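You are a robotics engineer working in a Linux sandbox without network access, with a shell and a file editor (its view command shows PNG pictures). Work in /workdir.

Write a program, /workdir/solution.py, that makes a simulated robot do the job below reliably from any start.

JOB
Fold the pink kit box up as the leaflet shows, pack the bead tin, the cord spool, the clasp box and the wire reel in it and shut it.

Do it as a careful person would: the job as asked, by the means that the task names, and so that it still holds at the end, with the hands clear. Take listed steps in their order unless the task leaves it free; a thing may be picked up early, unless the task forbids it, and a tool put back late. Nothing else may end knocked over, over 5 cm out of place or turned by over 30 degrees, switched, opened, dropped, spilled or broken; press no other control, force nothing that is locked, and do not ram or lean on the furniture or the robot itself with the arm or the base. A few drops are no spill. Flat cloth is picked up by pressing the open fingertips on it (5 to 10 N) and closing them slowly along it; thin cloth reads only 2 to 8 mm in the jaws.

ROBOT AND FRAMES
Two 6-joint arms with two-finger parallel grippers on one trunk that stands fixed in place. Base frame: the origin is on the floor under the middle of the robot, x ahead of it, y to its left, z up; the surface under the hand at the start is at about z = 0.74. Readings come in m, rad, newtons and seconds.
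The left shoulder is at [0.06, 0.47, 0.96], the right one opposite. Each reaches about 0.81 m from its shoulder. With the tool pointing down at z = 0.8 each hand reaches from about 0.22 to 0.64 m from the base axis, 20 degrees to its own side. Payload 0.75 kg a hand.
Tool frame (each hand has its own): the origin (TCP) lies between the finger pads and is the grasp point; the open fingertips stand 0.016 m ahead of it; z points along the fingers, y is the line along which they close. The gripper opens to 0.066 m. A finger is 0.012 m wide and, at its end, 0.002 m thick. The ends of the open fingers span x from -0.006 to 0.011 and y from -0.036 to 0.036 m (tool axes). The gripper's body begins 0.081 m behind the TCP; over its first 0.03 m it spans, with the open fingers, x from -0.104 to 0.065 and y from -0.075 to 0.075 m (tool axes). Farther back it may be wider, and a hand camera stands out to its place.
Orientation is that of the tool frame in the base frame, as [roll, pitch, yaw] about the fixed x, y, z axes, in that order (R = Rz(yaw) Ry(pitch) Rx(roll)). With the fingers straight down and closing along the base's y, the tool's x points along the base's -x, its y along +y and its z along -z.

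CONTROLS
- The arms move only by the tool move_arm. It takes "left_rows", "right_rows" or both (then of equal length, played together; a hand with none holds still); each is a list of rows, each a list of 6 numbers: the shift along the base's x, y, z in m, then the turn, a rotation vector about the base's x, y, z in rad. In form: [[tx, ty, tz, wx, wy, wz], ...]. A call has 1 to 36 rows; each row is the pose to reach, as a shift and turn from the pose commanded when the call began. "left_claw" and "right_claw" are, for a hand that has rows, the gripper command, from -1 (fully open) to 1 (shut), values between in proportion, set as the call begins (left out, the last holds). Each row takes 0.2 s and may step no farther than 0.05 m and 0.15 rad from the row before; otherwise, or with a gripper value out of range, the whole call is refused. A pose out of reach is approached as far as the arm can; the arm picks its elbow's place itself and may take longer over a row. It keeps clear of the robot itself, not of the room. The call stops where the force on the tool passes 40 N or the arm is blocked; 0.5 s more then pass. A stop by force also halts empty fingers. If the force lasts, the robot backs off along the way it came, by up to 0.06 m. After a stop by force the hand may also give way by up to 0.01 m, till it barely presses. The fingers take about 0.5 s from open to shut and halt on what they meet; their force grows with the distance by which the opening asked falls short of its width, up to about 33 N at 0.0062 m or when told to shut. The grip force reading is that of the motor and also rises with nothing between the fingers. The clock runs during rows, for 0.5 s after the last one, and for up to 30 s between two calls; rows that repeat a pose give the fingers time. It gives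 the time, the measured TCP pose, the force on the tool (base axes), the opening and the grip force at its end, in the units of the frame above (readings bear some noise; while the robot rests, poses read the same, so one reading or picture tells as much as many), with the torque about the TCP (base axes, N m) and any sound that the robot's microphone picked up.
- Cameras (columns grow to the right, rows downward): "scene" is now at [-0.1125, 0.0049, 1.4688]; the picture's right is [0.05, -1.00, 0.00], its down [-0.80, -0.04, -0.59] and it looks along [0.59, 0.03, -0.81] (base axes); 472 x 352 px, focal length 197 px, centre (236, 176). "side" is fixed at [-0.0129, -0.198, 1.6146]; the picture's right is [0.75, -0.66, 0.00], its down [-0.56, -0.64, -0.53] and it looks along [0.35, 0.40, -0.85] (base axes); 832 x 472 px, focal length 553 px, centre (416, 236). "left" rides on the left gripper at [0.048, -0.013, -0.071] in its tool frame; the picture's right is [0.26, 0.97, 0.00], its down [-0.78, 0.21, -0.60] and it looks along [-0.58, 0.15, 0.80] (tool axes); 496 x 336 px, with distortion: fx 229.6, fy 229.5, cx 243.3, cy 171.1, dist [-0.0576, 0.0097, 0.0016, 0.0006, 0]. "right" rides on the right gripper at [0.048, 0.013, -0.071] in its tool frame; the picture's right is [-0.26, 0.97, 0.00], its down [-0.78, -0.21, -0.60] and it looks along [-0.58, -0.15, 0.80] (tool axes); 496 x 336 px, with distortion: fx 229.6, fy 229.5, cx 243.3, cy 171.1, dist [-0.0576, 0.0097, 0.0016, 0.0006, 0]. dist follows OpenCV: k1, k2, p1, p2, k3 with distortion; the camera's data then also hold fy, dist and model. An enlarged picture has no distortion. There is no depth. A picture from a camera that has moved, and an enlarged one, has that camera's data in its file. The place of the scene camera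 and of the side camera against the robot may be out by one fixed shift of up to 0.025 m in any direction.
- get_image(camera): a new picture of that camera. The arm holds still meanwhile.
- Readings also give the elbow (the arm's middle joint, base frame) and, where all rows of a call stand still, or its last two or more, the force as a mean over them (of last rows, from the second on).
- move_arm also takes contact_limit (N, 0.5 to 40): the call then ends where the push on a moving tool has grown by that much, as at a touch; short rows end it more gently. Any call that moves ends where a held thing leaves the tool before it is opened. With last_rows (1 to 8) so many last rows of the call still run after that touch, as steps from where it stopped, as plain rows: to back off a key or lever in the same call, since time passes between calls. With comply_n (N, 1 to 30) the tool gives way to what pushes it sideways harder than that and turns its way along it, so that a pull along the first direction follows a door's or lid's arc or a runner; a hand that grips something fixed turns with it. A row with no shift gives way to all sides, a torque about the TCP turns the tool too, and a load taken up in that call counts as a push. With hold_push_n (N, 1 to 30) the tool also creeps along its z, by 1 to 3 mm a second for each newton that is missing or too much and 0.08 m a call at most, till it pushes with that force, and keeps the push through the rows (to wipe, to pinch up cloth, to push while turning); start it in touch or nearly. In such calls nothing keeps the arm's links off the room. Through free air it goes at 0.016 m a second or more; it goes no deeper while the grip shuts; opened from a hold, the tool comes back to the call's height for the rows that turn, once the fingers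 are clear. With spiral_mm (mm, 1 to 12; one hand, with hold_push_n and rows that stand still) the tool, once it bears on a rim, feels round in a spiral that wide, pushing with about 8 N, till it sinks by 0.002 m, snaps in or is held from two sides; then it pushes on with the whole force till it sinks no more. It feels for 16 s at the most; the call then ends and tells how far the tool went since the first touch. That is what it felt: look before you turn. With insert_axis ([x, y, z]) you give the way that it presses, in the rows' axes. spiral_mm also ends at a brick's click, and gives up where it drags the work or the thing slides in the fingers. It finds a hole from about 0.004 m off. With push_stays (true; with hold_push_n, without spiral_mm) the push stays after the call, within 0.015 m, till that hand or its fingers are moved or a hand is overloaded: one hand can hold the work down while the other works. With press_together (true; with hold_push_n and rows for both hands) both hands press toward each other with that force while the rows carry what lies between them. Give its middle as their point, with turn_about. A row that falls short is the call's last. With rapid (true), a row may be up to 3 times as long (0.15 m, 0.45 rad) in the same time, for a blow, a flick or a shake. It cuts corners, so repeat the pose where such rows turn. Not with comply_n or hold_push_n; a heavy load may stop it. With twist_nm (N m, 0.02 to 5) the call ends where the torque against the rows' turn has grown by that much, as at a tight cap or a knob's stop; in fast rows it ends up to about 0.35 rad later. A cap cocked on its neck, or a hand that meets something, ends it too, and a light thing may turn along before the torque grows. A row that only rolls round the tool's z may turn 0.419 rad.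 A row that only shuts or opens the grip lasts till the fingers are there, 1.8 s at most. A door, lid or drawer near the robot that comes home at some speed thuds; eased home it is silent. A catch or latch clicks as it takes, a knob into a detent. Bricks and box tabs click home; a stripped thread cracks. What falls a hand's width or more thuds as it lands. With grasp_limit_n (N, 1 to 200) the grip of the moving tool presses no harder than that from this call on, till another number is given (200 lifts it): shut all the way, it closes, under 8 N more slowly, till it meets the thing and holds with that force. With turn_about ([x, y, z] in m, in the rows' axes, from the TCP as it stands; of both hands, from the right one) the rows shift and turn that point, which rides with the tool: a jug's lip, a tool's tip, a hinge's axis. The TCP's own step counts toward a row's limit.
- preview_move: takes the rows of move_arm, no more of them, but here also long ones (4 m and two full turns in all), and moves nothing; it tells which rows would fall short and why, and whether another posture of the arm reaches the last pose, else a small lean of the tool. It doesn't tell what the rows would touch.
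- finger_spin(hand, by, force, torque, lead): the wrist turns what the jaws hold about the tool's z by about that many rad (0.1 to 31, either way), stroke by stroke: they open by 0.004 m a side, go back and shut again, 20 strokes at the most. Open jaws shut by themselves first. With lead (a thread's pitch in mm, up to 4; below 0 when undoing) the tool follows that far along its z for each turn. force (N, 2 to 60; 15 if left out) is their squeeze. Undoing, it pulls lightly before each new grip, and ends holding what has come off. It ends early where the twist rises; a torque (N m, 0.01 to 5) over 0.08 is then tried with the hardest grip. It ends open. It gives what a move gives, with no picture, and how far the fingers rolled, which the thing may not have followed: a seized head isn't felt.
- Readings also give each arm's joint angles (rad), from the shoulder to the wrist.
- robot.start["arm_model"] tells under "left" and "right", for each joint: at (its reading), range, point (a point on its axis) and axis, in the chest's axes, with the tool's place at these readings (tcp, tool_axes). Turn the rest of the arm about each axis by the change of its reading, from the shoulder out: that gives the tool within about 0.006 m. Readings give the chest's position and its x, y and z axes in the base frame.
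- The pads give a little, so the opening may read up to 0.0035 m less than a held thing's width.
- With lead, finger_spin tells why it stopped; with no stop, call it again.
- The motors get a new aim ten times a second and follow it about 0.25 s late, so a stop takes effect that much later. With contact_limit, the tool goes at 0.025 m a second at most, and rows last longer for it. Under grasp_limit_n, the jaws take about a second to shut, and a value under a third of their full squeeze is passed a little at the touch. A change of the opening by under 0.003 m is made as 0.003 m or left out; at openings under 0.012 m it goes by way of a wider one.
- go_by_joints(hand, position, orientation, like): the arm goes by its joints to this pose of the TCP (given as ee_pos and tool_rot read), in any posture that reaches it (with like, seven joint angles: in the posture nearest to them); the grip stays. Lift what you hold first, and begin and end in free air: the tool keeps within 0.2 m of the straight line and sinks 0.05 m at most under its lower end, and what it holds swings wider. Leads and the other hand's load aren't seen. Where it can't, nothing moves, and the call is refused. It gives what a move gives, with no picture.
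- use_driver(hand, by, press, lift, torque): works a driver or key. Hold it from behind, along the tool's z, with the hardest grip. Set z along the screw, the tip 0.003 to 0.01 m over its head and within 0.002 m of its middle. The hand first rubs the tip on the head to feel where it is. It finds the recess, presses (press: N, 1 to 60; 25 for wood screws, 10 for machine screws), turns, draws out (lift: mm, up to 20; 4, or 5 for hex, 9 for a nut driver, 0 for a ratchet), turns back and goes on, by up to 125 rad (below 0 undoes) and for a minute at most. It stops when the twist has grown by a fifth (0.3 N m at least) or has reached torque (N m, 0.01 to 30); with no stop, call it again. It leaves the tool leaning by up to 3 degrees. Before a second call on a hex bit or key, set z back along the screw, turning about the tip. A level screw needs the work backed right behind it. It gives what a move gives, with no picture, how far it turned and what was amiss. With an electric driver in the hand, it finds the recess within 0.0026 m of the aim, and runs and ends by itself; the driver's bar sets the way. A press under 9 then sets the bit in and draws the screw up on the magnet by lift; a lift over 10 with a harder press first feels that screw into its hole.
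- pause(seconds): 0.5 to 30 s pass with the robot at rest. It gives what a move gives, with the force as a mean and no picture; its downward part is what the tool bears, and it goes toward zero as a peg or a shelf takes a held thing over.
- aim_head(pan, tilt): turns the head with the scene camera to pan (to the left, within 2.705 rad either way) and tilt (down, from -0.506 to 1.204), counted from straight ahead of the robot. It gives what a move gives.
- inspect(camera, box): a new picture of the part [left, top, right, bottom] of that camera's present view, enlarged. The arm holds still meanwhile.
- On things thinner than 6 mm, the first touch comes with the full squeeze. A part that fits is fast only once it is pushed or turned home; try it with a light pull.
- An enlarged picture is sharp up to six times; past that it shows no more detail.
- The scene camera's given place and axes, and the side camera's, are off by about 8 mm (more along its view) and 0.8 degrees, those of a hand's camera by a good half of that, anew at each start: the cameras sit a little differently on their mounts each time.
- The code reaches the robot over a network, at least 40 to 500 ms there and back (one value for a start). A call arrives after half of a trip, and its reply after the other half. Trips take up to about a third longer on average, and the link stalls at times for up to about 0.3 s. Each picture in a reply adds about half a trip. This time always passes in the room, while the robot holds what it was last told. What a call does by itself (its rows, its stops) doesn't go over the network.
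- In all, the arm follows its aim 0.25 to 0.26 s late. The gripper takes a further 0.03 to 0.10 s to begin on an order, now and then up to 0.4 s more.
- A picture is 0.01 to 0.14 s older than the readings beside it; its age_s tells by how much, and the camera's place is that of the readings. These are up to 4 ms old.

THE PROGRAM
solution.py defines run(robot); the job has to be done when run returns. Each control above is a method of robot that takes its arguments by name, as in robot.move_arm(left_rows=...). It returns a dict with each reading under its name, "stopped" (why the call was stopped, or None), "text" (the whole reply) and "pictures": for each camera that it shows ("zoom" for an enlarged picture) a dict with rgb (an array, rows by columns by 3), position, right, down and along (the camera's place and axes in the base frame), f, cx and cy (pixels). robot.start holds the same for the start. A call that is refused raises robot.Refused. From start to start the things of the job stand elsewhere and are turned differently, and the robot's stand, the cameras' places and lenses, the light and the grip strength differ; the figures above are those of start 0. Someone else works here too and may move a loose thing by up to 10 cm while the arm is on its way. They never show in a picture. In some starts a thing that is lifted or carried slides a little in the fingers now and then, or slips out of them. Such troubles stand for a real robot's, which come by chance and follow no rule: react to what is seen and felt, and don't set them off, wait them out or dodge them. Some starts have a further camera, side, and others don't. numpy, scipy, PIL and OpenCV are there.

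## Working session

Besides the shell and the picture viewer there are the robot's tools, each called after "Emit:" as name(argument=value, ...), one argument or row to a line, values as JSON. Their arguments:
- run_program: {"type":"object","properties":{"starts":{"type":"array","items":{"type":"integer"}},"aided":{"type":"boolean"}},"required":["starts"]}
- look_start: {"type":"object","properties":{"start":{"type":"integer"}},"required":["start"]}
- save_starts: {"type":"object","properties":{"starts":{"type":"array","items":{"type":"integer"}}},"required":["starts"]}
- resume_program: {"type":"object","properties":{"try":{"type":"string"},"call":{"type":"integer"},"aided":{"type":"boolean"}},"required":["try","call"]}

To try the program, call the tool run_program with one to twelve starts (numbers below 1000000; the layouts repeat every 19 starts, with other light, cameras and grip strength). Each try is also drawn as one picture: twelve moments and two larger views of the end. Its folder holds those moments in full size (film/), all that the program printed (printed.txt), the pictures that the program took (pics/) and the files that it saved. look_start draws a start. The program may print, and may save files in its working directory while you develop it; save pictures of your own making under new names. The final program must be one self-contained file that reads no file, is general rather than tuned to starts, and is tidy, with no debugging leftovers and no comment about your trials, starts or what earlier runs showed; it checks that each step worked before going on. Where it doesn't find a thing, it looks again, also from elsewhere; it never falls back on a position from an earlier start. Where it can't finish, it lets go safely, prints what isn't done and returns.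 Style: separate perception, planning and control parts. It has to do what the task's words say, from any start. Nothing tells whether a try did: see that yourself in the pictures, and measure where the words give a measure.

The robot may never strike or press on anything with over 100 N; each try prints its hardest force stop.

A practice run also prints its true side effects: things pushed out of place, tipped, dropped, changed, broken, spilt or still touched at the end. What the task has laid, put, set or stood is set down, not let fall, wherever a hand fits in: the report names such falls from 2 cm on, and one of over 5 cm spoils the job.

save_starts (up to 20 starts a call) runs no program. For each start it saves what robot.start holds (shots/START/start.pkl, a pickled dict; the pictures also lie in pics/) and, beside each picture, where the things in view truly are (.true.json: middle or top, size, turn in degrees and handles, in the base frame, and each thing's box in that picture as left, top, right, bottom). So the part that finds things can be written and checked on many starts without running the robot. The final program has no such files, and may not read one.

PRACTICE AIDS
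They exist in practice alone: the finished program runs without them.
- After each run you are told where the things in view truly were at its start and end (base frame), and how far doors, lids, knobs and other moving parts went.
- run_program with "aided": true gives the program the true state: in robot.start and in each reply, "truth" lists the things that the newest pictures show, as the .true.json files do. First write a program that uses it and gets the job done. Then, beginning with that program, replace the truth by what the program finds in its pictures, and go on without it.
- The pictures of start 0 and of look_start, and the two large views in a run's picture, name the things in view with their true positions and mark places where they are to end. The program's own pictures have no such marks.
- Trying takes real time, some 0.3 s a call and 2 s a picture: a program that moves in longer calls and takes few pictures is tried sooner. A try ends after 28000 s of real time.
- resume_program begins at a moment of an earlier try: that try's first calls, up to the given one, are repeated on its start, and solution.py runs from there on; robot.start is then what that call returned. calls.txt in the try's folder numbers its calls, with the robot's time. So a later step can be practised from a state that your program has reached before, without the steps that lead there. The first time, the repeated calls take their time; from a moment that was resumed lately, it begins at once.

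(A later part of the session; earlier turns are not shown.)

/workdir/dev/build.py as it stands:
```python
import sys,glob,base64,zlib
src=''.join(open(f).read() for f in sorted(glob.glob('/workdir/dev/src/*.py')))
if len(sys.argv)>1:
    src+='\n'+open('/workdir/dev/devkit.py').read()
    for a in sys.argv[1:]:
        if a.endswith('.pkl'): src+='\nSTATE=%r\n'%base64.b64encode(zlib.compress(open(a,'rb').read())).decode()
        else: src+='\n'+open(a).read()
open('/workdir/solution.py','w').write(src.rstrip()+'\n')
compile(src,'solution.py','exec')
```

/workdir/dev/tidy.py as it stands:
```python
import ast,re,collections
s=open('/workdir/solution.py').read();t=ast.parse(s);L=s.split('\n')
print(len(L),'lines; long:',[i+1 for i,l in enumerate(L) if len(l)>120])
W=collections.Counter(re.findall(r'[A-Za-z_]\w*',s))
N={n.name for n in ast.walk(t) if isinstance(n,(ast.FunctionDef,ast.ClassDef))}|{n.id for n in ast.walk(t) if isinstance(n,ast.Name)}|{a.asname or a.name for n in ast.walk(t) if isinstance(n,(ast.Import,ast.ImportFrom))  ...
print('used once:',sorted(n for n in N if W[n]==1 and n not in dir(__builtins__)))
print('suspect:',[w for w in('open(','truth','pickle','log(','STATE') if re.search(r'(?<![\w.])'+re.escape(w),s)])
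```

```bash
cd /workdir; ls; ls dev; ls runs | tail -20; cat dev/x.py; wc -l dev/src/*
```

```text
__pycache__
dev
pics
runs
shots
solution.py
start0
006_start12.pkl
006_start4.pkl
b.sh
build.py
cal1.py
calrep.py
clear.py
data.py
devkit.py
dry.py
e1.py
e2.py
e3.py
final_092.py
fits.py
flat.py
geo.py
kin.py
lg.sh
lib0.py
m.png
mont.py
off.py
pc.py
servo.py
servo2.py
servo3.py
show.sh
src
src_065
src_067
src_079
src_086
src_092
sub.py
summ.py
t_box.py
t_ear.py
t_goods.py
tidy.py
v1.py
v2.py
x.py
x0.py
x0_067.py
x0_old.py
x_067.py
087_start118
088_start118
089_start303
090_start303
091_start303
092_start400
092_start401
092_start402
092_start403
092_start404
092_start405
092_start406
092_start407
092_start408
092_start409
093_start406
094_start406
095_start406
096_start406
097_start406
def main(robot):
    verbose();work(robot,18,19)
   73 dev/src/10_geometry.py
  101 dev/src/20_arm.py
   94 dev/src/30_box.py
  227 dev/src/40_see.py
  180 dev/src/45_see_box.py
  250 dev/src/50_plan.py
  276 dev/src/60_control.py
  107 dev/src/65_look.py
  111 dev/src/70_job.py
  298 dev/src/75_fold.py
   67 dev/src/80_pack.py
  126 dev/src/85_shut.py
   58 dev/src/90_run.py
 1968 total
```

```bash
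cd /workdir; cat dev/src/60_control.py
```

```text
# ======================================================================== control

MOST_ROWS, ROWS_LATE = 36, 2
PARK = {side: Way(np.array([0.28, 0.28 * sign, 0.94]), DOWN) for side, sign in SIDES.items()}
AWAY = {side: Way(np.array([0.26, 0.42 * sign, 1.0]), DOWN) for side, sign in SIDES.items()}


class Arm:
    """One arm's state, and the commands that make its soft joints follow a path of the fingertips."""

    def __init__(self, side, start):
        chest = np.array(start["chest position"]) + start["arm_model"][side]["point"][1]
        self.side, self.model = side, ArmModel(side, chest)
        self.heading = np.zeros(6)
        self.gripped_at = None
        self.take(start)
        self.commanded, self.target = (self.read[0], DOWN), self.pose

    def take(self, reply):
        self.read = (np.array(reply[self.side + "_ee_pos"]),
                     Rotation.from_euler("xyz", reply[self.side + "_tool_rot"]).as_matrix())
        self.q = self.model.read_joints(*self.read)
        self.gap = reply[self.side + "_finger_gap"]

    @property
    def pose(self):
        return Way(*self.model.tip_pose(self.q))

    def drive(self, way):
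        """A way point's joint angles, and how far beyond them to aim for its force."""
        q = self.model.solve(way.tip, way.rotation)
        return q, self.model.tip_jacobian(q).T @ way.force / STIFFNESS

    def aims(self, path):
        """Poses to command for a path, with sag, friction and the wanted push allowed for."""
        poses, before = [], sum(self.drive(self.target))
        for way in path:
            q, push = self.drive(way)
            self.heading = np.clip(self.heading + (q + push - before) / 0.002, -1, 1)
            load = self.model.load(q)
            poses.append(self.model.read_pose(q - SAG * load + push
                                              + self.heading * (PLAY + PLAY_PER_LOAD * np.abs(load))))
            before = q + push
        self.target = path[-1]
        return poses


def short_steps(starts, aims):
    """The hands' lists of poses, made equally long and filled in so that no row steps too far."""
    rows = {side: [starts[side]] for side in aims}
    for k in range(max(map(len, aims.values()))):
        steps = {}
        for side, poses in aims.items():
            (position, rotation), (new_position, new_rotation) = rows[side][-1], poses[min(k, len(poses) - 1)]
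            steps[side] = position, rotation, new_position - position, turn_vector(new_rotation @ rotation.T)
        count = 1 + int(max(max(np.linalg.norm(step[2]) / 0.048, np.linalg.norm(step[3]) / 0.145)
                            for step in steps.values()))
        for side, (position, rotation, shift, swing) in steps.items():
            rows[side] += [(position + shift * share, turn(swing * share) @ rotation)
                           for share in np.arange(1, count + 1) / count]
    return {side: poses[1:] for side, poses in rows.items()}


class Body:
    """The robot's arms, head and cameras."""

    def __init__(self, robot):
        self.robot = robot
        self.arms = {side: Arm(side, robot.start) for side in SIDES}
        self.gains = {camera: colour_gains(picture) for camera, picture in robot.start["pictures"].items()}
        self.mounts = {side: [] for side in SIDES}
        self.clicks = 0
        self.commands_known = True
        self.scene = None

    def take(self, reply):
        for arm in self.arms.values():
            arm.take(reply)
        self.clicks += reply["text"].lower().count("click")

    def unwind(self, side):
        """Goes out of the way by the joints, after which the commanded pose is known exactly."""
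        arm, position = self.arms[side], AWAY[side].tip
        mirror = -SIDES[side]
        like = np.insert(arm.model.read_joints(position, DOWN) * [mirror, 1, 1, mirror, 1, mirror], 2, 0)
        self.take(self.robot.go_by_joints(hand=side, position=position.tolist(), orientation=[np.pi, 0, np.pi],
                                          like=like.tolist()))
        arm.commanded, arm.target = (position, DOWN), arm.pose

    def follow(self, paths, gaps=None, carrying=False, **options):
        """Plays paths of one way point a row, together; gaps gives openings of the fingers.

        Card that gives way between the fingers may stop a call; unless a thing is being carried, the paths go on.
        """
        for side, gap in (gaps or {}).items():
            if gap is not None:
                self.arms[side].gripped_at = None
                options[side + "_claw"] = float(np.clip(1 - 2 * gap / OPEN, -1, 1))
        for _ in range(4):
            why, share = self.play({side: self.arms[side].aims(path) for side, path in paths.items()}, options)
            if not why:
                return
            if carrying or "left the tool" not in why:
                break
            paths = self.remainder(paths, share)
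        for side in paths:
            self.arms[side].target = self.arms[side].pose
        raise Failed(f"a move was cut short: {why}")

    def play(self, aims, options):
        """Commands lists of poses; tells why they were cut short, if they were, and what share of them was played."""
        aims = short_steps({side: arm.commanded for side, arm in self.arms.items()}, aims)
        count = max(map(len, aims.values()))
        for first in range(0, count, MOST_ROWS):
            rows = {}
            for side, poses in aims.items():
                (position, rotation), part = self.arms[side].commanded, poses[first:first + MOST_ROWS]
                rows[side + "_rows"] = [np.r_[p - position, turn_vector(r @ rotation.T)].tolist() for p, r in part]
                self.arms[side].commanded = part[-1]
            reply = self.robot.move_arm(**rows, **options)
            self.take(reply)
            if reply["stopped"] or "out of reach" in reply["text"]:
                why, self.commands_known = reply["stopped"] or "out of reach", False
                for side in self.arms if reply["stopped"] else aims:
                    self.arms[side].commanded = self.arms[side].read
                return why, (first + int(re.search(r"row (\d+)", why + " row 1")[1])) / count
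        return None, 1

    def remainder(self, paths, share):
        """What is left of paths after a stop. That sets both arms' commands to where they are, and ends their push."""
        reached, rest = max(0, round(share * max(map(len, paths.values()))) - ROWS_LATE), {}
        for side, arm in self.arms.items():
            path = paths.get(side, [arm.target])
            here, *ahead = path[min(reached, len(path) - 1):]
            arm.commanded, arm.target = arm.model.read_pose(arm.drive(here)[0]), arm.pose
            rest[side] = [here._replace(force=here.force * part) for part in (0.4, 0.7, 1)] + ahead
        return rest

    def route(self, side, ways, step):
        """Straight lines from an arm's last target through way points."""
        arm = self.arms[side]
        return [point for start, end in zip([arm.target, *ways], ways) for point in line(arm.model, start, end, step)]

    def go(self, side, *ways, step=0.035, gap=None, **options):
        self.follow({side: self.route(side, ways, step)}, {side: gap}, **options)

    def go_both(self, ways, step=0.035, gap=None):
        self.follow({side: self.route(side, points, step) for side, points in ways.items()}, dict.fromkeys(ways, gap))

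    def line_up(self, side, way):
        """Brings a free hand exactly to a pose by repeating one approach; gives the pose aimed at for that."""
        arm, aim = self.arms[side], way
        outward = unit((way.tip - arm.model.shoulder) * [1, 1, 0])
        for attempt in range(3):
            if attempt:
                aim = shifted(aim, way.tip - arm.pose.tip)
            self.go(side, shifted(aim, MM * (9 * EZ - 4 * outward + 3 * np.cross(EZ, outward))))
            self.go(side, aim, step=0.003)
            if np.linalg.norm(arm.pose.tip - way.tip) < 0.7 * MM:
                break
        return aim

    def grip(self, side, gap, force=200):
        """Moves the fingers with the arm at rest; gives the opening that they come to."""
        arm = self.arms[side]
        self.follow({side: [arm.target] * (2 if gap else 5)}, {side: gap}, grasp_limit_n=force)
        arm.gripped_at = None if gap else arm.pose
        return arm.gap

    def wait(self, seconds):
        self.take(self.robot.pause(seconds=seconds))

    def raised(self, side, height=0.075):
        target = self.arms[side].target
        return shifted(target, max(0, TABLE + height - target.tip[2]) * EZ)

    def park(self, *sides, at=PARK):
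        self.go_both({side: [self.raised(side), at[side]] for side in sides or SIDES})

    def hover(self, side, way, gap, height=0.075):
        """Goes over the things on the table to above a pose."""
        above = shifted(way, max(0.015, TABLE + height - way.tip[2]) * EZ)
        if self.arms[side].target.tip[2] < TABLE + height - MM:
            self.go(side, self.raised(side, height))
        self.go(side, above, gap=gap, grasp_limit_n=200)

    def press(self, ways, force):
        """Brings hovering fingertips down on things and leans on them."""
        self.go_both({side: [shifted(way, 10 * MM * EZ)] for side, way in ways.items()}, step=0.02)
        self.go_both({side: [way] for side, way in ways.items()}, step=0.004)
        for shares in ((0.4, 0.7, 1), (1,)):
            for side in ways:
                arm = self.arms[side]
                arm.target = arm.pose._replace(force=arm.target.force)
            self.follow({side: [self.arms[side].target._replace(force=-force * share * EZ) for share in shares]
                         for side in ways})

    def unpress(self, *sides):
        paths = {}
        for side in sides:
            arm = self.arms[side]
            paths[side] = ([arm.pose._replace(force=arm.target.force[2] * EZ / 2), arm.pose]
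                           + line(arm.model, arm.pose, shifted(arm.pose, 0.025 * EZ), 0.009))
        self.follow(paths)

    def drag(self, starts, ends, force):
        """Slides a flat thing over the table under hovering fingertips."""
        self.press(starts, force)
        count = int(max(np.linalg.norm(ends[side].tip - starts[side].tip) for side in starts) / 0.008) + 1
        paths = {}
        for side, start in starts.items():
            shift, swing = ends[side].tip - start.tip, turn_vector(ends[side].rotation @ start.rotation.T)
            push = force * (0.4 * shift / max(np.linalg.norm(shift), 0.02) - EZ)
            touch = self.arms[side].pose.tip
            paths[side] = [Way(touch + shift * share, turn(swing * share) @ start.rotation, push)
                           for share in np.arange(count + 1) / count]
        self.follow(paths)
        self.unpress(*starts)

    def let_go(self):
        """Sets down what is held where it was taken and draws both hands back, one that holds a thing down last."""
        for side, arm in sorted(self.arms.items(), key=lambda item: -item[1].target.force[2]):
            if arm.gripped_at and arm.gap > MM:
                with suppress(Failed):
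                    above = shifted(arm.gripped_at, (arm.pose.tip - arm.gripped_at.tip) * EZ)
                    self.go(side, above, arm.gripped_at, step=0.008)
                with suppress(Failed):
                    self.grip(side, arm.gap + 12 * MM)
            with suppress(Failed):
                back = shifted(arm.pose, -0.04 * arm.pose.rotation[:, 2])
                self.go(side, arm.pose, back if arm.pose.tip[2] < TABLE + 0.15 else arm.pose, step=0.01)
            with suppress(Failed):
                self.park(side)
            with suppress(self.robot.Refused):
                self.unwind(side)
        self.commands_known = True

    def picture(self, camera):
        return View(self.robot.get_image(camera=camera)["pictures"][camera], self.gains[camera])

    def aim_head(self, pan, tilt):
        self.take(self.robot.aim_head(pan=pan, tilt=tilt))
        self.scene = self.picture("scene")

    def look(self, points=None, margin=0.025):
        """A scene picture; if points are given, it is enlarged so that it just holds them and a margin."""
        if points is None:
            view = self.picture("scene")
        else:
            pixels, room = self.scene.project(points), margin / self.scene.pixel_size(points[0])
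            size = np.array(self.scene.rgb.shape[1::-1])
            low = np.clip(np.floor(pixels.min(0) - room), 0, size - 20)
            corners = np.r_[low, np.clip(np.ceil(pixels.max(0) + room), low + 20, size)].astype(int).tolist()
            view = View(self.robot.inspect(camera="scene", box=corners)["pictures"]["zoom"], self.gains["scene"])
        view.axes, view.position = self.scene.axes, self.scene.position
        return view

    def survey(self, side):
        """A hand camera's picture, with the pose that the readings give."""
        view = self.picture(side)
        position, rotation = self.arms[side].read
        self.mounts[side].append((rotation.T @ view.axes, (view.position - position) @ rotation))
        return view

    def mount(self, side):
        """The hand camera's given axes and place in the tool frame."""
        axes, places = zip(*self.mounts[side])
        return Rotation.from_matrix(np.array(axes)).mean().as_matrix(), np.median(places, axis=0)

    def look_down(self, side):
        """A hand camera's picture, with its true pose."""
        view, arm = self.picture(side), self.arms[side]
        view.axes, view.position = arm.model.camera_pose(arm.q, self.mount(side))
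        return view
```

```bash
cd /workdir; printf 'def main(robot):\n    work(robot)\n' > dev/x.py; python3 dev/build.py; python3 dev/tidy.py; python3 dev/dry.py 5 2>&1 | tail -5; wc solution.py
```

```text
1969 lines; long: []
used once: ['run']
suspect: []
start 5 [0. 0.] calls 394 t 1007
 1968 11681 95037 solution.py
```

```bash
cd /workdir; cat dev/src/85_shut.py dev/src/90_run.py
```

```text
# ======================================================================== the job: shutting


def turn_box(bench):
    """Slides the box round by its front wall until that faces the right hand, which keeps hold."""
    body, arm, start, end = bench.body, bench.body.arms["right"], bench.box, bench.box_at(*SHUTTING_PLACE)
    take_box(bench, "right", front_grip(start, 0, 90, 32))
    places = np.linspace([start.x, start.y, start.yaw], [end.x, end.y, end.yaw], 18)
    for leg in np.split(places, 3):
        bench.box = Box(*leg[3], start.angles)
        body.follow({"right": [shifted(front_grip(Box(*place), 0, 90, 32), 2 * MM * EZ) for place in leg]})
        require(arm.gap > 5 * MM, "the box slipped")
    hold = arm.gripped_at = front_grip(end, 0, 90, 32)
    body.go("right", hold, hold._replace(force=-6 * EZ))
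    bench.box = end
    bench.see_box("back wall", "lid flap")
    require(abs(bench.box.local(arm.pose.tip)[0] - end.local(hold.tip)[0]) < 5, "the box slipped")


def swing_lid(bench):
    """The left hand brings the lid over until its wings are in, while the right one keeps the box from sliding."""
    body, box = bench.body, bench.box
    bent, start = bench.angle("lid"), bench.angle("back wall", "lid") - 2

    def swing(totals, push):
        return [swing_way(box, min(total - bent, 90), max(bent, total - 90), push * (total >= 90)) for total in totals]
    scoop = swing(np.linspace(start, max(start, 110), 22), 3)
    beyond = shifted(scoop[0], 0.04 * box.axes[:, 0])
    body.hover("left", beyond, OPEN, 0.19)
    body.go("left", beyond, scoop[0], step=0.015)
    bench.expect({"back wall": KEPT * 90, "lid": KEPT * 60})
    body.follow({"left": scoop})
    body.go("right", front_grip(box, 0, 90, 32))
    body.go("right", fence_way(box, 0), gap=FENCE_GAP, grasp_limit_n=200)
    body.follow({"right": [fence_way(box, tilt) for tilt in range(6, 61, 6)]})
    body.follow({"left": swing(range(112, 149, 4), 3.5)})
    body.go("right", fence_way(box, 60, -115, 38), step=0.008)
    body.follow({"left": swing(range(150, 159, 2), 4)})
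    bench.expect({"back wall": 90, "lid": 67})
    bench.see_box("lid", "lid flap")
    require(bench.angle("lid") > 58, "the lid is stuck")


def tuck_flap(bench):
    """The right hand takes the lid over, bends the flap against the left one as a backstop and guides it in."""
    body, box, left, right = bench.body, bench.box, bench.body.arms["left"], bench.body.arms["right"]
    ahead = box.axes[:, 0]
    over, on = (tuck_way(box, bench.angle("lid"), bench.angle("lid flap"), off=off) for off in (16, -2))
    body.go("right", shifted(over, -0.03 * ahead), over, step=0.012)
    body.go("right", on, step=0.004)
    stop = Way(box.at(78, 0, 36), lean(box, 35, 180, 0))
    body.go("left", body.raised("left", 0.09), step=0.005)
    body.go("left", Way(box.at(90, 0, 75), stop.rotation), shifted(stop, 0.009 * ahead), step=0.012)
    body.go("left", stop, step=0.004)
    body.follow({"left": [stop._replace(force=-push * ahead) for push in (1.5, 3, 4.5)],
                 "right": [tuck_way(box, 65, flap, push) for flap, push in ((78, 1.5), (93, 3), (106, 4.5))]})
    lack = (right.target.tip - right.pose.tip + left.pose.tip - left.target.tip) @ ahead
    push = np.clip(4.5 + 0.5 * lack / MM, 2, 9)
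    body.follow({"left": [stop._replace(force=-push * ahead)],
                 "right": [tuck_way(box, lid, 106, push) for lid in range(65, 78, 2)]})
    require(right.pose.tip[2] - right.target.tip[2] < 0.011, "the flap did not go in")
    tucked = right.target
    upper = tucked.tip + tucked.rotation[:, 1] * FENCE_GAP / 2
    body.follow({"left": [stop._replace(force=-push * share * ahead) for share in (0.66, 0.33, 0)],
                 "right": [swung(tucked._replace(force=tucked.force * max(0, 1 - angle / 18)), upper,
                                 angle * DEG * box.axes[:, 1]) for angle in np.linspace(6, 45, 7)]})
    body.go("left", shifted(stop, 0.03 * ahead))
    body.park("left")
    bench.expect({"back wall": 87, "lid": 80, "lid flap": 90})
    bench.see_box("lid")


def press_lid(bench):
    """One finger presses the lid down until the other rests on the front wall; tells whether they came that low."""
    body = bench.body
    if body.arms["right"].target.tip[2] > TABLE + 0.1:
        body.hover("right", lid_press_way(bench.box), FENCE_GAP, 0.1)
        bench.check_box()
    body.go("right", shifted(lid_press_way(bench.box), 0.01 * EZ), step=0.004)
    body.press({"right": lid_press_way(bench.box)}, 12)
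    body.wait(6)
    short = body.arms["right"].pose.tip[2] - lid_press_way(bench.box).tip[2]
    body.unpress("right")
    body.park("right", at=AWAY)
    bench.expect({"lid": 93})
    return short < 5 * MM


def shut_lid(bench):
    if bench.angle("back wall", "lid") < 165:
        require(bench.angle("lid") < 30, "the lid has sprung open")
        turn_box(bench)
        swing_lid(bench)
        tuck_flap(bench)
    if not press_lid(bench):
        bench.body.let_go()
        bench.see_box()
        press_lid(bench)


def is_shut(bench):
    bench.see_box("back wall", "lid", "lid flap")
    return bench.angle("back wall") > 80 and bench.angle("back wall", "lid") > 176


def return_board(bench):
    """Pushes the shut box to the left, off the place where the goods board lay, and the board back there."""
    body = bench.body
    if not bench.board_home:
        return
    bench.see_box()
    box = bench.box
    shift = bench.board_home.xy[1] + 0.2 - box.y
    if shift > 0.01:
        touch = easier(body.arms["right"].model, Way(box.at(-78, 0, 22), lean(box, 30, 0)))
        before = shifted(touch, -0.012 * box.axes[:, 0])
        body.hover("right", before, OPEN)
        bench.check_box()
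        bench.box = Box(box.x, box.y + shift, box.yaw, box.angles)
        body.go("right", before, shifted(touch, shift * EY), shifted(before, shift * EY), step=0.009)
        body.park("right", at=AWAY)
        bench.see_box()
        require(bench.box.y > box.y + shift - 0.015, "the box did not slide")
    slide_board(bench, bench.board_home.xy, 0.02)


# ======================================================================== the job: its steps in order

# A step without a check of its own is done when its act comes to its end.
Step = namedtuple("Step", "what act check tries", defaults=(None, 4))


def steps(bench):
    def folding(what, act, panel, least, *arguments):
        return Step(what, partial(act, bench, *arguments), partial(stands, bench, panel, least))

    def measuring(count):
        return [Step(f"measure the {side} arm", partial(calibrate, bench, side, count)) for side in SIDES]
    return [Step("find the box and the goods board", partial(get_bearings, bench)),
            *measuring(5),
            Step("push the goods board aside", partial(push_board_aside, bench)),
            Step("bring the flat box to the middle", partial(centre_blank, bench)),
            *measuring(8),
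            *(folding(f"fold the {side} side up", fold_side, side + " side", 78, side) for side in ("right", "left")),
            *(Step(f"fold the {side} ears in", partial(fold_ears, bench, side),
                   lambda side=side: not open_ears(bench, side)) for side in SIDES),
            folding("fold the front wall up", raise_front, "front wall", 30),
            Step("roll the inner wall over and lock it", partial(roll_front, bench), partial(is_locked, bench)),
            folding("fold the lid's flap up", fold_flap, "lid flap", 33),
            *(folding(f"fold the lid's {side} wing up", fold_wing, side + " lid wing", 82, side)
              for side in ("right", "left")),
            folding("fold the back wall up", raise_back, "back wall", 28),
            Step("pack the " + ", the ".join(GOODS), partial(pack, bench), tries=8),
            Step("shut the lid", partial(shut_lid, bench), partial(is_shut, bench)),
            Step("put the goods board back", partial(return_board, bench)),
            Step("leave the lid shut", lambda: is_shut(bench) or shut_lid(bench), partial(is_shut, bench), 2)]


def carry_out(body, step):
    """Tries a step until it has worked; after trouble the hands let go and get out of the camera's way."""
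    def attempt(action):
        try:
            return True, action()
        except (Failed, body.robot.Refused) as trouble:
            print(f"Trouble trying to {step.what}: {trouble}")
            body.let_go()
            return False, None
    for _ in range(step.tries):
        ended, _ = attempt(step.act)
        if not body.commands_known:
            body.let_go()
        if attempt(step.check)[1] if step.check else ended:
            return True
    return False


def run(robot):
    body = Body(robot)
    job = steps(Bench(body))
    for number, step in enumerate(job):
        if not carry_out(body, step):
            print("Not done: " + "; ".join(left.what for left in job[number:]))
            return
    print("The box is folded, packed and shut.")
```

Emit:
run_program(
  starts=[410,411,412,413,414,415,416,417,418,419],
)

```text
start 410: the program ran to its end; ended at 1259 s after 593 calls; force stops 0; side effects: none; picture: runs/098_start410/film.png
truly, at the start (base frame, m): pink kit box middle [0.321, 0.228, 0.741], turned -68.0 degrees; bead tin middle [0.398, -0.135, 0.759], turned -67.0 degrees; pink kit box inside top [0.323, 0.228, 0.743], turned -68.0 degrees; cord spool middle [0.367, -0.061, 0.759], turned -67.0 degrees; clasp box middle [0.293, -0.092, 0.759], turned -67.0 degrees; wire reel middle [0.324, -0.166, 0.758], turned -67.0 degrees; goods board middle [0.345, -0.113, 0.745], turned -67.0 degrees; pink kit box right side middle [0.362, 0.125, 0.741], turned to 0.0 degrees (shut 90.0, open 0.0); pink kit box right front ear middle [0.271, 0.089, 0.741], turned to -0.0 degrees (shut 90.0, open 0.0); pink kit box front wall middle [0.233, 0.193, 0.741], turned to -0.0 degrees (shut 90.0, open 0.0); pink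 kit box wall top middle [0.208, 0.183, 0.741], turned to -0.0 degrees (shut 90.0, open 0.0); pink kit box right back ear middle [0.45, 0.16, 0.741], turned to 0.0 degrees (shut 90.0, open 0.0); pink kit box back wall middle [0.41, 0.263, 0.741], turned to -0.0 degrees (shut 90.0, open 0.0); pink kit box inner wall middle [0.183, 0.173, 0.741], turned to 0.0 degrees (shut 90.0, open 0.0); pink kit box left side middle [0.281, 0.33, 0.741], turned to 0.0 degrees (shut 90.0, open 0.0); pink kit box left front ear middle [0.19, 0.294, 0.741], turned to -0.0 degrees (shut 90.0, open 0.0)
truly, at the end (base frame, m): pink kit box middle [0.337, 0.082, 0.741], turned 0.0 degrees; bead tin middle [0.307, 0.055, 0.752], turned 24.0 degrees; pink kit box inside top [0.337, 0.084, 0.743], turned 0.0 degrees; cord spool middle [0.305, 0.116, 0.752], turned 22.0 degrees; clasp box middle [0.372, 0.108, 0.752], turned 88.0 degrees; wire reel middle [0.374, 0.057, 0.751], turned 21.0 degrees; pink kit box left back ear middle [0.276, 0.151, 0.765], turned to 89.5 degrees (shut 90.0, open 0.0); pink kit box back wall middle [0.337, 0.155, 0.765], turned to 87.3 degrees (shut 90.0, open 0.0); pink kit box lid middle [0.337, 0.089, 0.788], turned to 92.8 degrees (shut 90.0, open 0.0); pink kit box right back ear middle [0.397, 0.151, 0.765], turned to 89.5 degrees (shut 90.0, open 0.0); pink kit box left lid wing middle [0.254, 0.086, 0.771], turned to 88.5 degrees (shut 90.0, open 0.0); pink kit box left side middle [0.25, 0.082, 0.765], turned to 89.2 degrees (shut 90.0, open 0.0); pink kit box right lid wing middle [0.419, 0.086, 0.771], turned to 89.8 degrees (shut 90.0, open 0.0); pink kit box right side middle [0.424, 0.082, 0.765], turned to 89.2 degrees (shut 90.0, open 0.0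); pink kit box wall top middle [0.337, 0.014, 0.789], turned to 81.9 degrees (shut 90.0, open 0.0); pink kit box lid flap middle [0.337, 0.022, 0.769], turned to 86.8 degrees (shut 90.0, open 0.0)
truly, parts that move: pink kit box right side turns from 90 (shut) to 0 (open) degrees: 0 at the start, 0 to 146.6 on the way, 89.2 at the end; pink kit box right front ear turns from 90 (shut) to 0 (open) degrees: -0 at the start, -27.9 to 158.5 on the way, 89.6 at the end; pink kit box front wall turns from 90 (shut) to 0 (open) degrees: -0 at the start, -0 to 92.1 on the way, 89.4 at the end; pink kit box wall top turns from 90 (shut) to 0 (open) degrees: -0 at the start, -0.1 to 98.3 on the way, 81.9 at the end; pink kit box right back ear turns from 90 (shut) to 0 (open) degrees: 0 at the start, -27.9 to 149 on the way, 89.5 at the end; pink kit box back wall turns from 90 (shut) to 0 (open) degrees: -0 at the start, -1.6 to 90.6 on the way, 87.3 at the end; pink kit box inner wall turns from 90 (shut) to 0 (open) degrees: 0 at the start, 0 to 100 on the way, 97.1 at the end; pink kit box left side turns from 90 (shut) to 0 (open) degrees: 0 at the start, -0.1 to 144.2 on the way, 89.2 at the end
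The box is folded, packed and shut.

start 411: the program ran to its end; ended at 1268 s after 542 calls; force stops 0; side effects: none; picture: runs/098_start411/film.png
truly, at the start (base frame, m): pink kit box middle [0.344, 0.076, 0.741], turned -74.0 degrees; bead tin middle [0.42, -0.151, 0.759], turned 10.0 degrees; pink kit box inside top [0.345, 0.076, 0.743], turned -74.0 degrees; cord spool middle [0.341, -0.165, 0.759], turned 10.0 degrees; clasp box middle [0.354, -0.244, 0.759], turned 10.0 degrees; wire reel middle [0.433, -0.23, 0.758], turned 10.0 degrees; pink kit box right side middle [0.374, -0.03, 0.741], turned to 0.0 degrees (shut 90.0, open 0.0); pink kit box front wall middle [0.252, 0.05, 0.741], turned to -0.0 degrees (shut 90.0, open 0.0); pink kit box right front ear middle [0.28, -0.057, 0.741], turned to -0.0 degrees (shut 90.0, open 0.0); pink kit box back wall middle [0.435, 0.102, 0.741], turned to -0.0 degrees (shut 90.0, open 0.0); pink kit box right back ear middle [0.465, -0.004, 0.741], turned to 0.0 degrees (shut 90.0, open 0.0); goods board middle [0.387, -0.198, 0.745], turned 10.0 degrees; pink kit box wall top middle [0.226, 0.042, 0.741], turned to -0.0 degrees (shut 90.0, open 0.0); pink kit box inner wall middle [0.201, 0.035, 0.741], turned to 0.0 degrees (shut 90.0, open 0.0); pink kit box left side middle [0.313, 0.182, 0.741], turned to 0.0 degrees (shut 90.0, open 0.0); pink kit box left front ear middle [0.22, 0.155, 0.741], turned to -0.0 degrees (shut 90.0, open 0.0)
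truly, at the end (base frame, m): pink kit box middle [0.338, 0.015, 0.741], turned -2.0 degrees; bead tin middle [0.304, 0.045, 0.752], turned 101.0 degrees; pink kit box inside top [0.338, 0.016, 0.743], turned -2.0 degrees; cord spool middle [0.372, 0.048, 0.752], turned 100.0 degrees; clasp box middle [0.369, -0.005, 0.752], turned 89.0 degrees; wire reel middle [0.303, -0.004, 0.751], turned 100.0 degrees; pink kit box left back ear middle [0.279, 0.085, 0.765], turned to 89.6 degrees (shut 90.0, open 0.0); pink kit box back wall middle [0.34, 0.087, 0.765], turned to 87.3 degrees (shut 90.0, open 0.0); pink kit box right back ear middle [0.4, 0.081, 0.765], turned to 89.6 degrees (shut 90.0, open 0.0); pink kit box lid middle [0.338, 0.022, 0.788], turned to 92.7 degrees (shut 90.0, open 0.0); pink kit box left lid wing middle [0.255, 0.021, 0.771], turned to 88.5 degrees (shut 90.0, open 0.0); pink kit box left side middle [0.251, 0.017, 0.765], turned to 89.2 degrees (shut 90.0, open 0.0); pink kit box right lid wing middle [0.42, 0.016, 0.771], turned to 88.0 degrees (shut 90.0, open 0.0); kit box leaflet middle [0.502, 0.527, 0.873], turned -88.0 degrees; pink kit box right side middle [0.424, 0.012, 0.765], turned to 89.2 degrees (shut 90.0, open 0.0); goods board middle [0.373, -0.209, 0.745], turned 9.0 degrees
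truly, parts that move: pink kit box right side turns from 90 (shut) to 0 (open) degrees: 0 at the start, 0 to 147.5 on the way, 89.2 at the end; pink kit box front wall turns from 90 (shut) to 0 (open) degrees: -0 at the start, -0 to 90.8 on the way, 89.5 at the end; pink kit box right front ear turns from 90 (shut) to 0 (open) degrees: -0 at the start, -31.4 to 156.2 on the way, 89.6 at the end; pink kit box back wall turns from 90 (shut) to 0 (open) degrees: -0 at the start, -2.2 to 90.6 on the way, 87.3 at the end; pink kit box right back ear turns from 90 (shut) to 0 (open) degrees: 0 at the start, -31.4 to 152.9 on the way, 89.6 at the end; pink kit box wall top turns from 90 (shut) to 0 (open) degrees: -0 at the start, -0.1 to 98.2 on the way, 82 at the end; pink kit box inner wall turns from 90 (shut) to 0 (open) degrees: 0 at the start, 0 to 100.4 on the way, 97.3 at the end; pink kit box left side turns from 90 (shut) to 0 (open) degrees: 0 at the start, -0.2 to 145.1 on the way, 89.2 at the end
The box is folded, packed and shut.

start 412: the program ran to its end; ended at 1093 s after 582 calls; force stops 0; side effects: none; picture: runs/098_start412/film.png
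truly, at the start (base frame, m): pink kit box middle [0.322, 0.128, 0.741], turned -63.0 degrees; bead tin middle [0.384, -0.129, 0.759], turned 108.0 degrees; pink kit box inside top [0.324, 0.129, 0.743], turned -63.0 degrees; cord spool middle [0.408, -0.205, 0.759], turned 108.0 degrees; clasp box middle [0.484, -0.181, 0.759], turned 108.0 degrees; wire reel middle [0.46, -0.105, 0.758], turned 108.0 degrees; goods board middle [0.434, -0.155, 0.745], turned 108.0 degrees; pink kit box right side middle [0.373, 0.03, 0.741], turned to 0.0 degrees (shut 90.0, open 0.0); pink kit box front wall middle [0.238, 0.085, 0.741], turned to -0.0 degrees (shut 90.0, open 0.0); pink kit box right front ear middle [0.286, -0.014, 0.741], turned to -0.0 degrees (shut 90.0, open 0.0); pink kit box back wall middle [0.407, 0.171, 0.741], turned to -0.0 degrees (shut 90.0, open 0.0); pink kit box right back ear middle [0.457, 0.073, 0.741], turned to 0.0 degrees (shut 90.0, open 0.0); pink kit box wall top middle [0.214, 0.073, 0.741], turned to -0.0 degrees (shut 90.0, open 0.0); pink kit box inner wall middle [0.19, 0.061, 0.741], turned to -0.0 degrees (shut 90.0, open 0.0); pink kit box left side middle [0.272, 0.226, 0.741], turned to 0.0 degrees (shut 90.0, open 0.0); pink kit box left front ear middle [0.186, 0.182, 0.741], turned to -0.0 degrees (shut 90.0, open 0.0)
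truly, at the end (base frame, m): pink kit box middle [0.339, 0.042, 0.741], turned -2.0 degrees; bead tin middle [0.371, 0.07, 0.752], turned -166.0 degrees; pink kit box inside top [0.339, 0.043, 0.743], turned -2.0 degrees; cord spool middle [0.37, 0.014, 0.752], turned -166.0 degrees; clasp box middle [0.306, 0.021, 0.752], turned -91.0 degrees; wire reel middle [0.308, 0.075, 0.751], turned -164.0 degrees; pink kit box left back ear middle [0.281, 0.112, 0.765], turned to 89.4 degrees (shut 90.0, open 0.0); pink kit box back wall middle [0.342, 0.114, 0.765], turned to 87.4 degrees (shut 90.0, open 0.0); pink kit box right back ear middle [0.402, 0.108, 0.765], turned to 89.5 degrees (shut 90.0, open 0.0); pink kit box lid middle [0.34, 0.049, 0.787], turned to 93.6 degrees (shut 90.0, open 0.0); pink kit box left lid wing middle [0.258, 0.048, 0.77], turned to 90.2 degrees (shut 90.0, open 0.0); pink kit box left side middle [0.253, 0.044, 0.765], turned to 89.4 degrees (shut 90.0, open 0.0); pink kit box right lid wing middle [0.422, 0.044, 0.77], turned to 89.2 degrees (shut 90.0, open 0.0); pink kit box right side middle [0.426, 0.039, 0.765], turned to 89.4 degrees (shut 90.0, open 0.0); pink kit box wall top middle [0.337, -0.027, 0.789], turned to 82.9 degrees (shut 90.0, open 0.0); pink kit box left front ear middle [0.28, -0.025, 0.765], turned to 89.6 degrees (shut 90.0, open 0.0)
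truly, parts that move: pink kit box right side turns from 90 (shut) to 0 (open) degrees: 0 at the start, 0 to 147.4 on the way, 89.4 at the end; pink kit box front wall turns from 90 (shut) to 0 (open) degrees: -0 at the start, -0 to 91.8 on the way, 89.4 at the end; pink kit box right front ear turns from 90 (shut) to 0 (open) degrees: -0 at the start, -30.8 to 157.1 on the way, 89.6 at the end; pink kit box back wall turns from 90 (shut) to 0 (open) degrees: -0 at the start, -1.3 to 90.6 on the way, 87.4 at the end; pink kit box right back ear turns from 90 (shut) to 0 (open) degrees: 0 at the start, -30.8 to 154.8 on the way, 89.5 at the end; pink kit box wall top turns from 90 (shut) to 0 (open) degrees: -0 at the start, -0 to 98.5 on the way, 82.9 at the end; pink kit box inner wall turns from 90 (shut) to 0 (open) degrees: -0 at the start, -0 to 107.3 on the way, 96.1 at the end; pink kit box left side turns from 90 (shut) to 0 (open) degrees: 0 at the start, -0.2 to 147.9 on the way, 89.4 at the end
The box is folded, packed and shut.

start 413: the program ran to its end; ended at 1159 s after 557 calls; force stops 0; side effects: none; picture: runs/098_start413/film.png
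truly, at the start (base frame, m): pink kit box middle [0.297, 0.018, 0.741], turned -119.0 degrees; bead tin middle [0.348, -0.287, 0.759], turned 155.0 degrees; pink kit box inside top [0.298, 0.017, 0.743], turned -119.0 degrees; cord spool middle [0.42, -0.321, 0.759], turned 155.0 degrees; clasp box middle [0.454, -0.249, 0.759], turned 155.0 degrees; wire reel middle [0.382, -0.215, 0.758], turned 155.0 degrees; pink kit box right side middle [0.244, -0.079, 0.741], turned to 0.0 degrees (shut 90.0, open 0.0); pink kit box back wall middle [0.38, -0.027, 0.741], turned to -0.0 degrees (shut 90.0, open 0.0); pink kit box front wall middle [0.213, 0.064, 0.741], turned to -0.0 degrees (shut 90.0, open 0.0); pink kit box right back ear middle [0.327, -0.124, 0.741], turned to 0.0 degrees (shut 90.0, open 0.0); pink kit box right front ear middle [0.158, -0.032, 0.741], turned to -0.0 degrees (shut 90.0, open 0.0); pink kit box wall top middle [0.189, 0.077, 0.741], turned to -0.0 degrees (shut 90.0, open 0.0); pink kit box left side middle [0.349, 0.115, 0.741], turned to 0.0 degrees (shut 90.0, open 0.0); goods board middle [0.401, -0.268, 0.745], turned 155.0 degrees; pink kit box inner wall middle [0.166, 0.089, 0.741], turned to -0.0 degrees (shut 90.0, open 0.0); pink kit box left back ear middle [0.432, 0.069, 0.741], turned to 0.0 degrees (shut 90.0, open 0.0)
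truly, at the end (base frame, m): pink kit box middle [0.35, 0.033, 0.741], turned 2.0 degrees; bead tin middle [0.316, 0.008, 0.752], turned -114.0 degrees; pink kit box inside top [0.35, 0.035, 0.743], turned 2.0 degrees; cord spool middle [0.386, 0.011, 0.752], turned -113.0 degrees; clasp box middle [0.386, 0.068, 0.752], turned -87.0 degrees; wire reel middle [0.316, 0.064, 0.751], turned -114.0 degrees; pink kit box left back ear middle [0.287, 0.099, 0.765], turned to 89.4 degrees (shut 90.0, open 0.0); pink kit box back wall middle [0.347, 0.106, 0.765], turned to 87.3 degrees (shut 90.0, open 0.0); pink kit box right back ear middle [0.407, 0.104, 0.765], turned to 89.4 degrees (shut 90.0, open 0.0); pink kit box lid middle [0.35, 0.04, 0.788], turned to 92.9 degrees (shut 90.0, open 0.0); pink kit box left lid wing middle [0.268, 0.034, 0.77], turned to 89.8 degrees (shut 90.0, open 0.0); pink kit box left side middle [0.263, 0.029, 0.765], turned to 89.4 degrees (shut 90.0, open 0.0); pink kit box right lid wing middle [0.432, 0.041, 0.77], turned to 88.7 degrees (shut 90.0, open 0.0); pink kit box right side middle [0.437, 0.037, 0.765], turned to 89.4 degrees (shut 90.0, open 0.0); goods board middle [0.398, -0.276, 0.745], turned 159.0 degrees; pink kit box wall top middle [0.353, -0.035, 0.789], turned to 82.7 degrees (shut 90.0, open 0.0)
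truly, parts that move: pink kit box right side turns from 90 (shut) to 0 (open) degrees: 0 at the start, 0 to 145.5 on the way, 89.4 at the end; pink kit box back wall turns from 90 (shut) to 0 (open) degrees: -0 at the start, -0.9 to 90.6 on the way, 87.3 at the end; pink kit box front wall turns from 90 (shut) to 0 (open) degrees: -0 at the start, -0 to 91.3 on the way, 89.4 at the end; pink kit box right back ear turns from 90 (shut) to 0 (open) degrees: 0 at the start, -26.1 to 151.6 on the way, 89.4 at the end; pink kit box right front ear turns from 90 (shut) to 0 (open) degrees: -0 at the start, -26.2 to 152.5 on the way, 89.6 at the end; pink kit box wall top turns from 90 (shut) to 0 (open) degrees: -0 at the start, -0.1 to 98.2 on the way, 82.7 at the end; pink kit box left side turns from 90 (shut) to 0 (open) degrees: 0 at the start, -0.1 to 145.7 on the way, 89.4 at the end; pink kit box inner wall turns from 90 (shut) to 0 (open) degrees: -0 at the start, -0 to 99.9 on the way, 96.4 at the end
The box is folded, packed and shut.

start 414: the program ran to its end; ended at 1108 s after 577 calls; force stops 0; side effects: none; picture: runs/098_start414/film.png
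truly, at the start (base frame, m): pink kit box middle [0.297, 0.261, 0.741], turned -96.0 degrees; bead tin middle [0.443, -0.105, 0.759], turned -71.0 degrees; pink kit box inside top [0.298, 0.261, 0.743], turned -96.0 degrees; cord spool middle [0.417, -0.029, 0.759], turned -71.0 degrees; clasp box middle [0.341, -0.056, 0.759], turned -71.0 degrees; wire reel middle [0.368, -0.131, 0.758], turned -71.0 degrees; goods board middle [0.392, -0.08, 0.745], turned -71.0 degrees; pink kit box right side middle [0.285, 0.152, 0.741], turned to 0.0 degrees (shut 90.0, open 0.0); pink kit box right front ear middle [0.188, 0.163, 0.741], turned to -0.0 degrees (shut 90.0, open 0.0); pink kit box right back ear middle [0.379, 0.142, 0.741], turned to 0.0 degrees (shut 90.0, open 0.0); pink kit box front wall middle [0.202, 0.272, 0.741], turned to -0.0 degrees (shut 90.0, open 0.0); pink kit box wall top middle [0.175, 0.275, 0.741], turned to -0.0 degrees (shut 90.0, open 0.0); pink kit box back wall middle [0.391, 0.251, 0.741], turned to -0.0 degrees (shut 90.0, open 0.0); pink kit box inner wall middle [0.149, 0.278, 0.741], turned to -0.0 degrees (shut 90.0, open 0.0); pink kit box right lid wing middle [0.473, 0.142, 0.741], turned to 0.0 degrees (shut 90.0, open 0.0); pink kit box lid middle [0.481, 0.241, 0.741], turned to -0.0 degrees (shut 90.0, open 0.0)
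truly, at the end (base frame, m): pink kit box middle [0.34, 0.116, 0.741], turned -1.0 degrees; bead tin middle [0.306, 0.087, 0.752], turned 27.0 degrees; pink kit box inside top [0.34, 0.117, 0.743], turned -1.0 degrees; cord spool middle [0.305, 0.154, 0.752], turned 22.0 degrees; clasp box middle [0.375, 0.149, 0.752], turned 87.0 degrees; wire reel middle [0.377, 0.088, 0.751], turned 15.0 degrees; pink kit box left back ear middle [0.281, 0.185, 0.765], turned to 89.4 degrees (shut 90.0, open 0.0); pink kit box back wall middle [0.341, 0.188, 0.765], turned to 87.3 degrees (shut 90.0, open 0.0); pink kit box left lid wing middle [0.258, 0.121, 0.771], turned to 90.5 degrees (shut 90.0, open 0.0); pink kit box lid middle [0.34, 0.123, 0.788], turned to 92.9 degrees (shut 90.0, open 0.0); pink kit box left side middle [0.253, 0.117, 0.765], turned to 89.2 degrees (shut 90.0, open 0.0); pink kit box right back ear middle [0.401, 0.183, 0.765], turned to 89.4 degrees (shut 90.0, open 0.0); pink kit box right lid wing middle [0.422, 0.119, 0.771], turned to 90.4 degrees (shut 90.0, open 0.0); pink kit box wall top middle [0.339, 0.047, 0.789], turned to 86.1 degrees (shut 90.0, open 0.0); pink kit box left front ear middle [0.282, 0.048, 0.765], turned to 89.6 degrees (shut 90.0, open 0.0); pink kit box right side middle [0.427, 0.115, 0.765], turned to 89.2 degrees (shut 90.0, open 0.0)
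truly, parts that move: pink kit box right side turns from 90 (shut) to 0 (open) degrees: 0 at the start, 0 to 147.5 on the way, 89.2 at the end; pink kit box right front ear turns from 90 (shut) to 0 (open) degrees: -0 at the start, -31.3 to 157.8 on the way, 89.6 at the end; pink kit box right back ear turns from 90 (shut) to 0 (open) degrees: 0 at the start, -31.3 to 151.3 on the way, 89.4 at the end; pink kit box front wall turns from 90 (shut) to 0 (open) degrees: -0 at the start, -0 to 91.1 on the way, 89.5 at the end; pink kit box wall top turns from 90 (shut) to 0 (open) degrees: -0 at the start, -0.1 to 98.5 on the way, 86.1 at the end; pink kit box back wall turns from 90 (shut) to 0 (open) degrees: -0 at the start, -1.8 to 90.6 on the way, 87.3 at the end; pink kit box inner wall turns from 90 (shut) to 0 (open) degrees: -0 at the start, -0 to 99.8 on the way, 94.3 at the end; pink kit box right lid wing turns from 90 (shut) to 0 (open) degrees: 0 at the start, 0 to 155.7 on the way, 90.4 at the end
The box is folded, packed and shut.

start 415: the program ran to its end; ended at 1187 s after 565 calls; force stops 0; side effects: none; picture: runs/098_start415/film.png
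truly, at the start (base frame, m): pink kit box middle [0.384, 0.142, 0.741], turned -75.0 degrees; bead tin middle [0.421, -0.189, 0.759], turned -128.0 degrees; pink kit box inside top [0.386, 0.143, 0.743], turned -75.0 degrees; cord spool middle [0.47, -0.125, 0.759], turned -128.0 degrees; clasp box middle [0.406, -0.076, 0.759], turned -128.0 degrees; wire reel middle [0.357, -0.14, 0.758], turned -128.0 degrees; goods board middle [0.413, -0.132, 0.745], turned -128.0 degrees; pink kit box front wall middle [0.292, 0.117, 0.741], turned to -0.0 degrees (shut 90.0, open 0.0); pink kit box wall top middle [0.266, 0.11, 0.741], turned to -0.0 degrees (shut 90.0, open 0.0); pink kit box inner wall middle [0.241, 0.103, 0.741], turned to 0.0 degrees (shut 90.0, open 0.0); pink kit box right front ear middle [0.319, 0.01, 0.741], turned to -0.0 degrees (shut 90.0, open 0.0); pink kit box right side middle [0.413, 0.036, 0.741], turned to 0.0 degrees (shut 90.0, open 0.0); pink kit box left front ear middle [0.261, 0.222, 0.741], turned to -0.0 degrees (shut 90.0, open 0.0); pink kit box left side middle [0.355, 0.248, 0.741], turned to 0.0 degrees (shut 90.0, open 0.0); pink kit box back wall middle [0.476, 0.167, 0.741], turned to -0.0 degrees (shut 90.0, open 0.0); pink kit box right back ear middle [0.504, 0.061, 0.741], turned to 0.0 degrees (shut 90.0, open 0.0)
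truly, at the end (base frame, m): pink kit box middle [0.344, 0.064, 0.741], turned -2.0 degrees; bead tin middle [0.378, 0.042, 0.752], turned -43.0 degrees; pink kit box inside top [0.344, 0.065, 0.743], turned -2.0 degrees; cord spool middle [0.38, 0.099, 0.752], turned -42.0 degrees; clasp box middle [0.313, 0.099, 0.752], turned -92.0 degrees; wire reel middle [0.313, 0.043, 0.751], turned -40.0 degrees; pink kit box left back ear middle [0.286, 0.134, 0.765], turned to 89.5 degrees (shut 90.0, open 0.0); pink kit box back wall middle [0.347, 0.136, 0.765], turned to 87.3 degrees (shut 90.0, open 0.0); pink kit box right back ear middle [0.407, 0.13, 0.765], turned to 89.4 degrees (shut 90.0, open 0.0); pink kit box lid middle [0.344, 0.071, 0.788], turned to 92.8 degrees (shut 90.0, open 0.0); pink kit box left lid wing middle [0.262, 0.071, 0.771], turned to 88.8 degrees (shut 90.0, open 0.0); pink kit box left side middle [0.257, 0.067, 0.765], turned to 89.2 degrees (shut 90.0, open 0.0); pink kit box right lid wing middle [0.427, 0.065, 0.771], turned to 87.6 degrees (shut 90.0, open 0.0); pink kit box right side middle [0.431, 0.06, 0.765], turned to 89.2 degrees (shut 90.0, open 0.0); pink kit box wall top middle [0.342, -0.005, 0.789], turned to 82.6 degrees (shut 90.0, open 0.0); pink kit box lid flap middle [0.342, 0.004, 0.769], turned to 86.8 degrees (shut 90.0, open 0.0)
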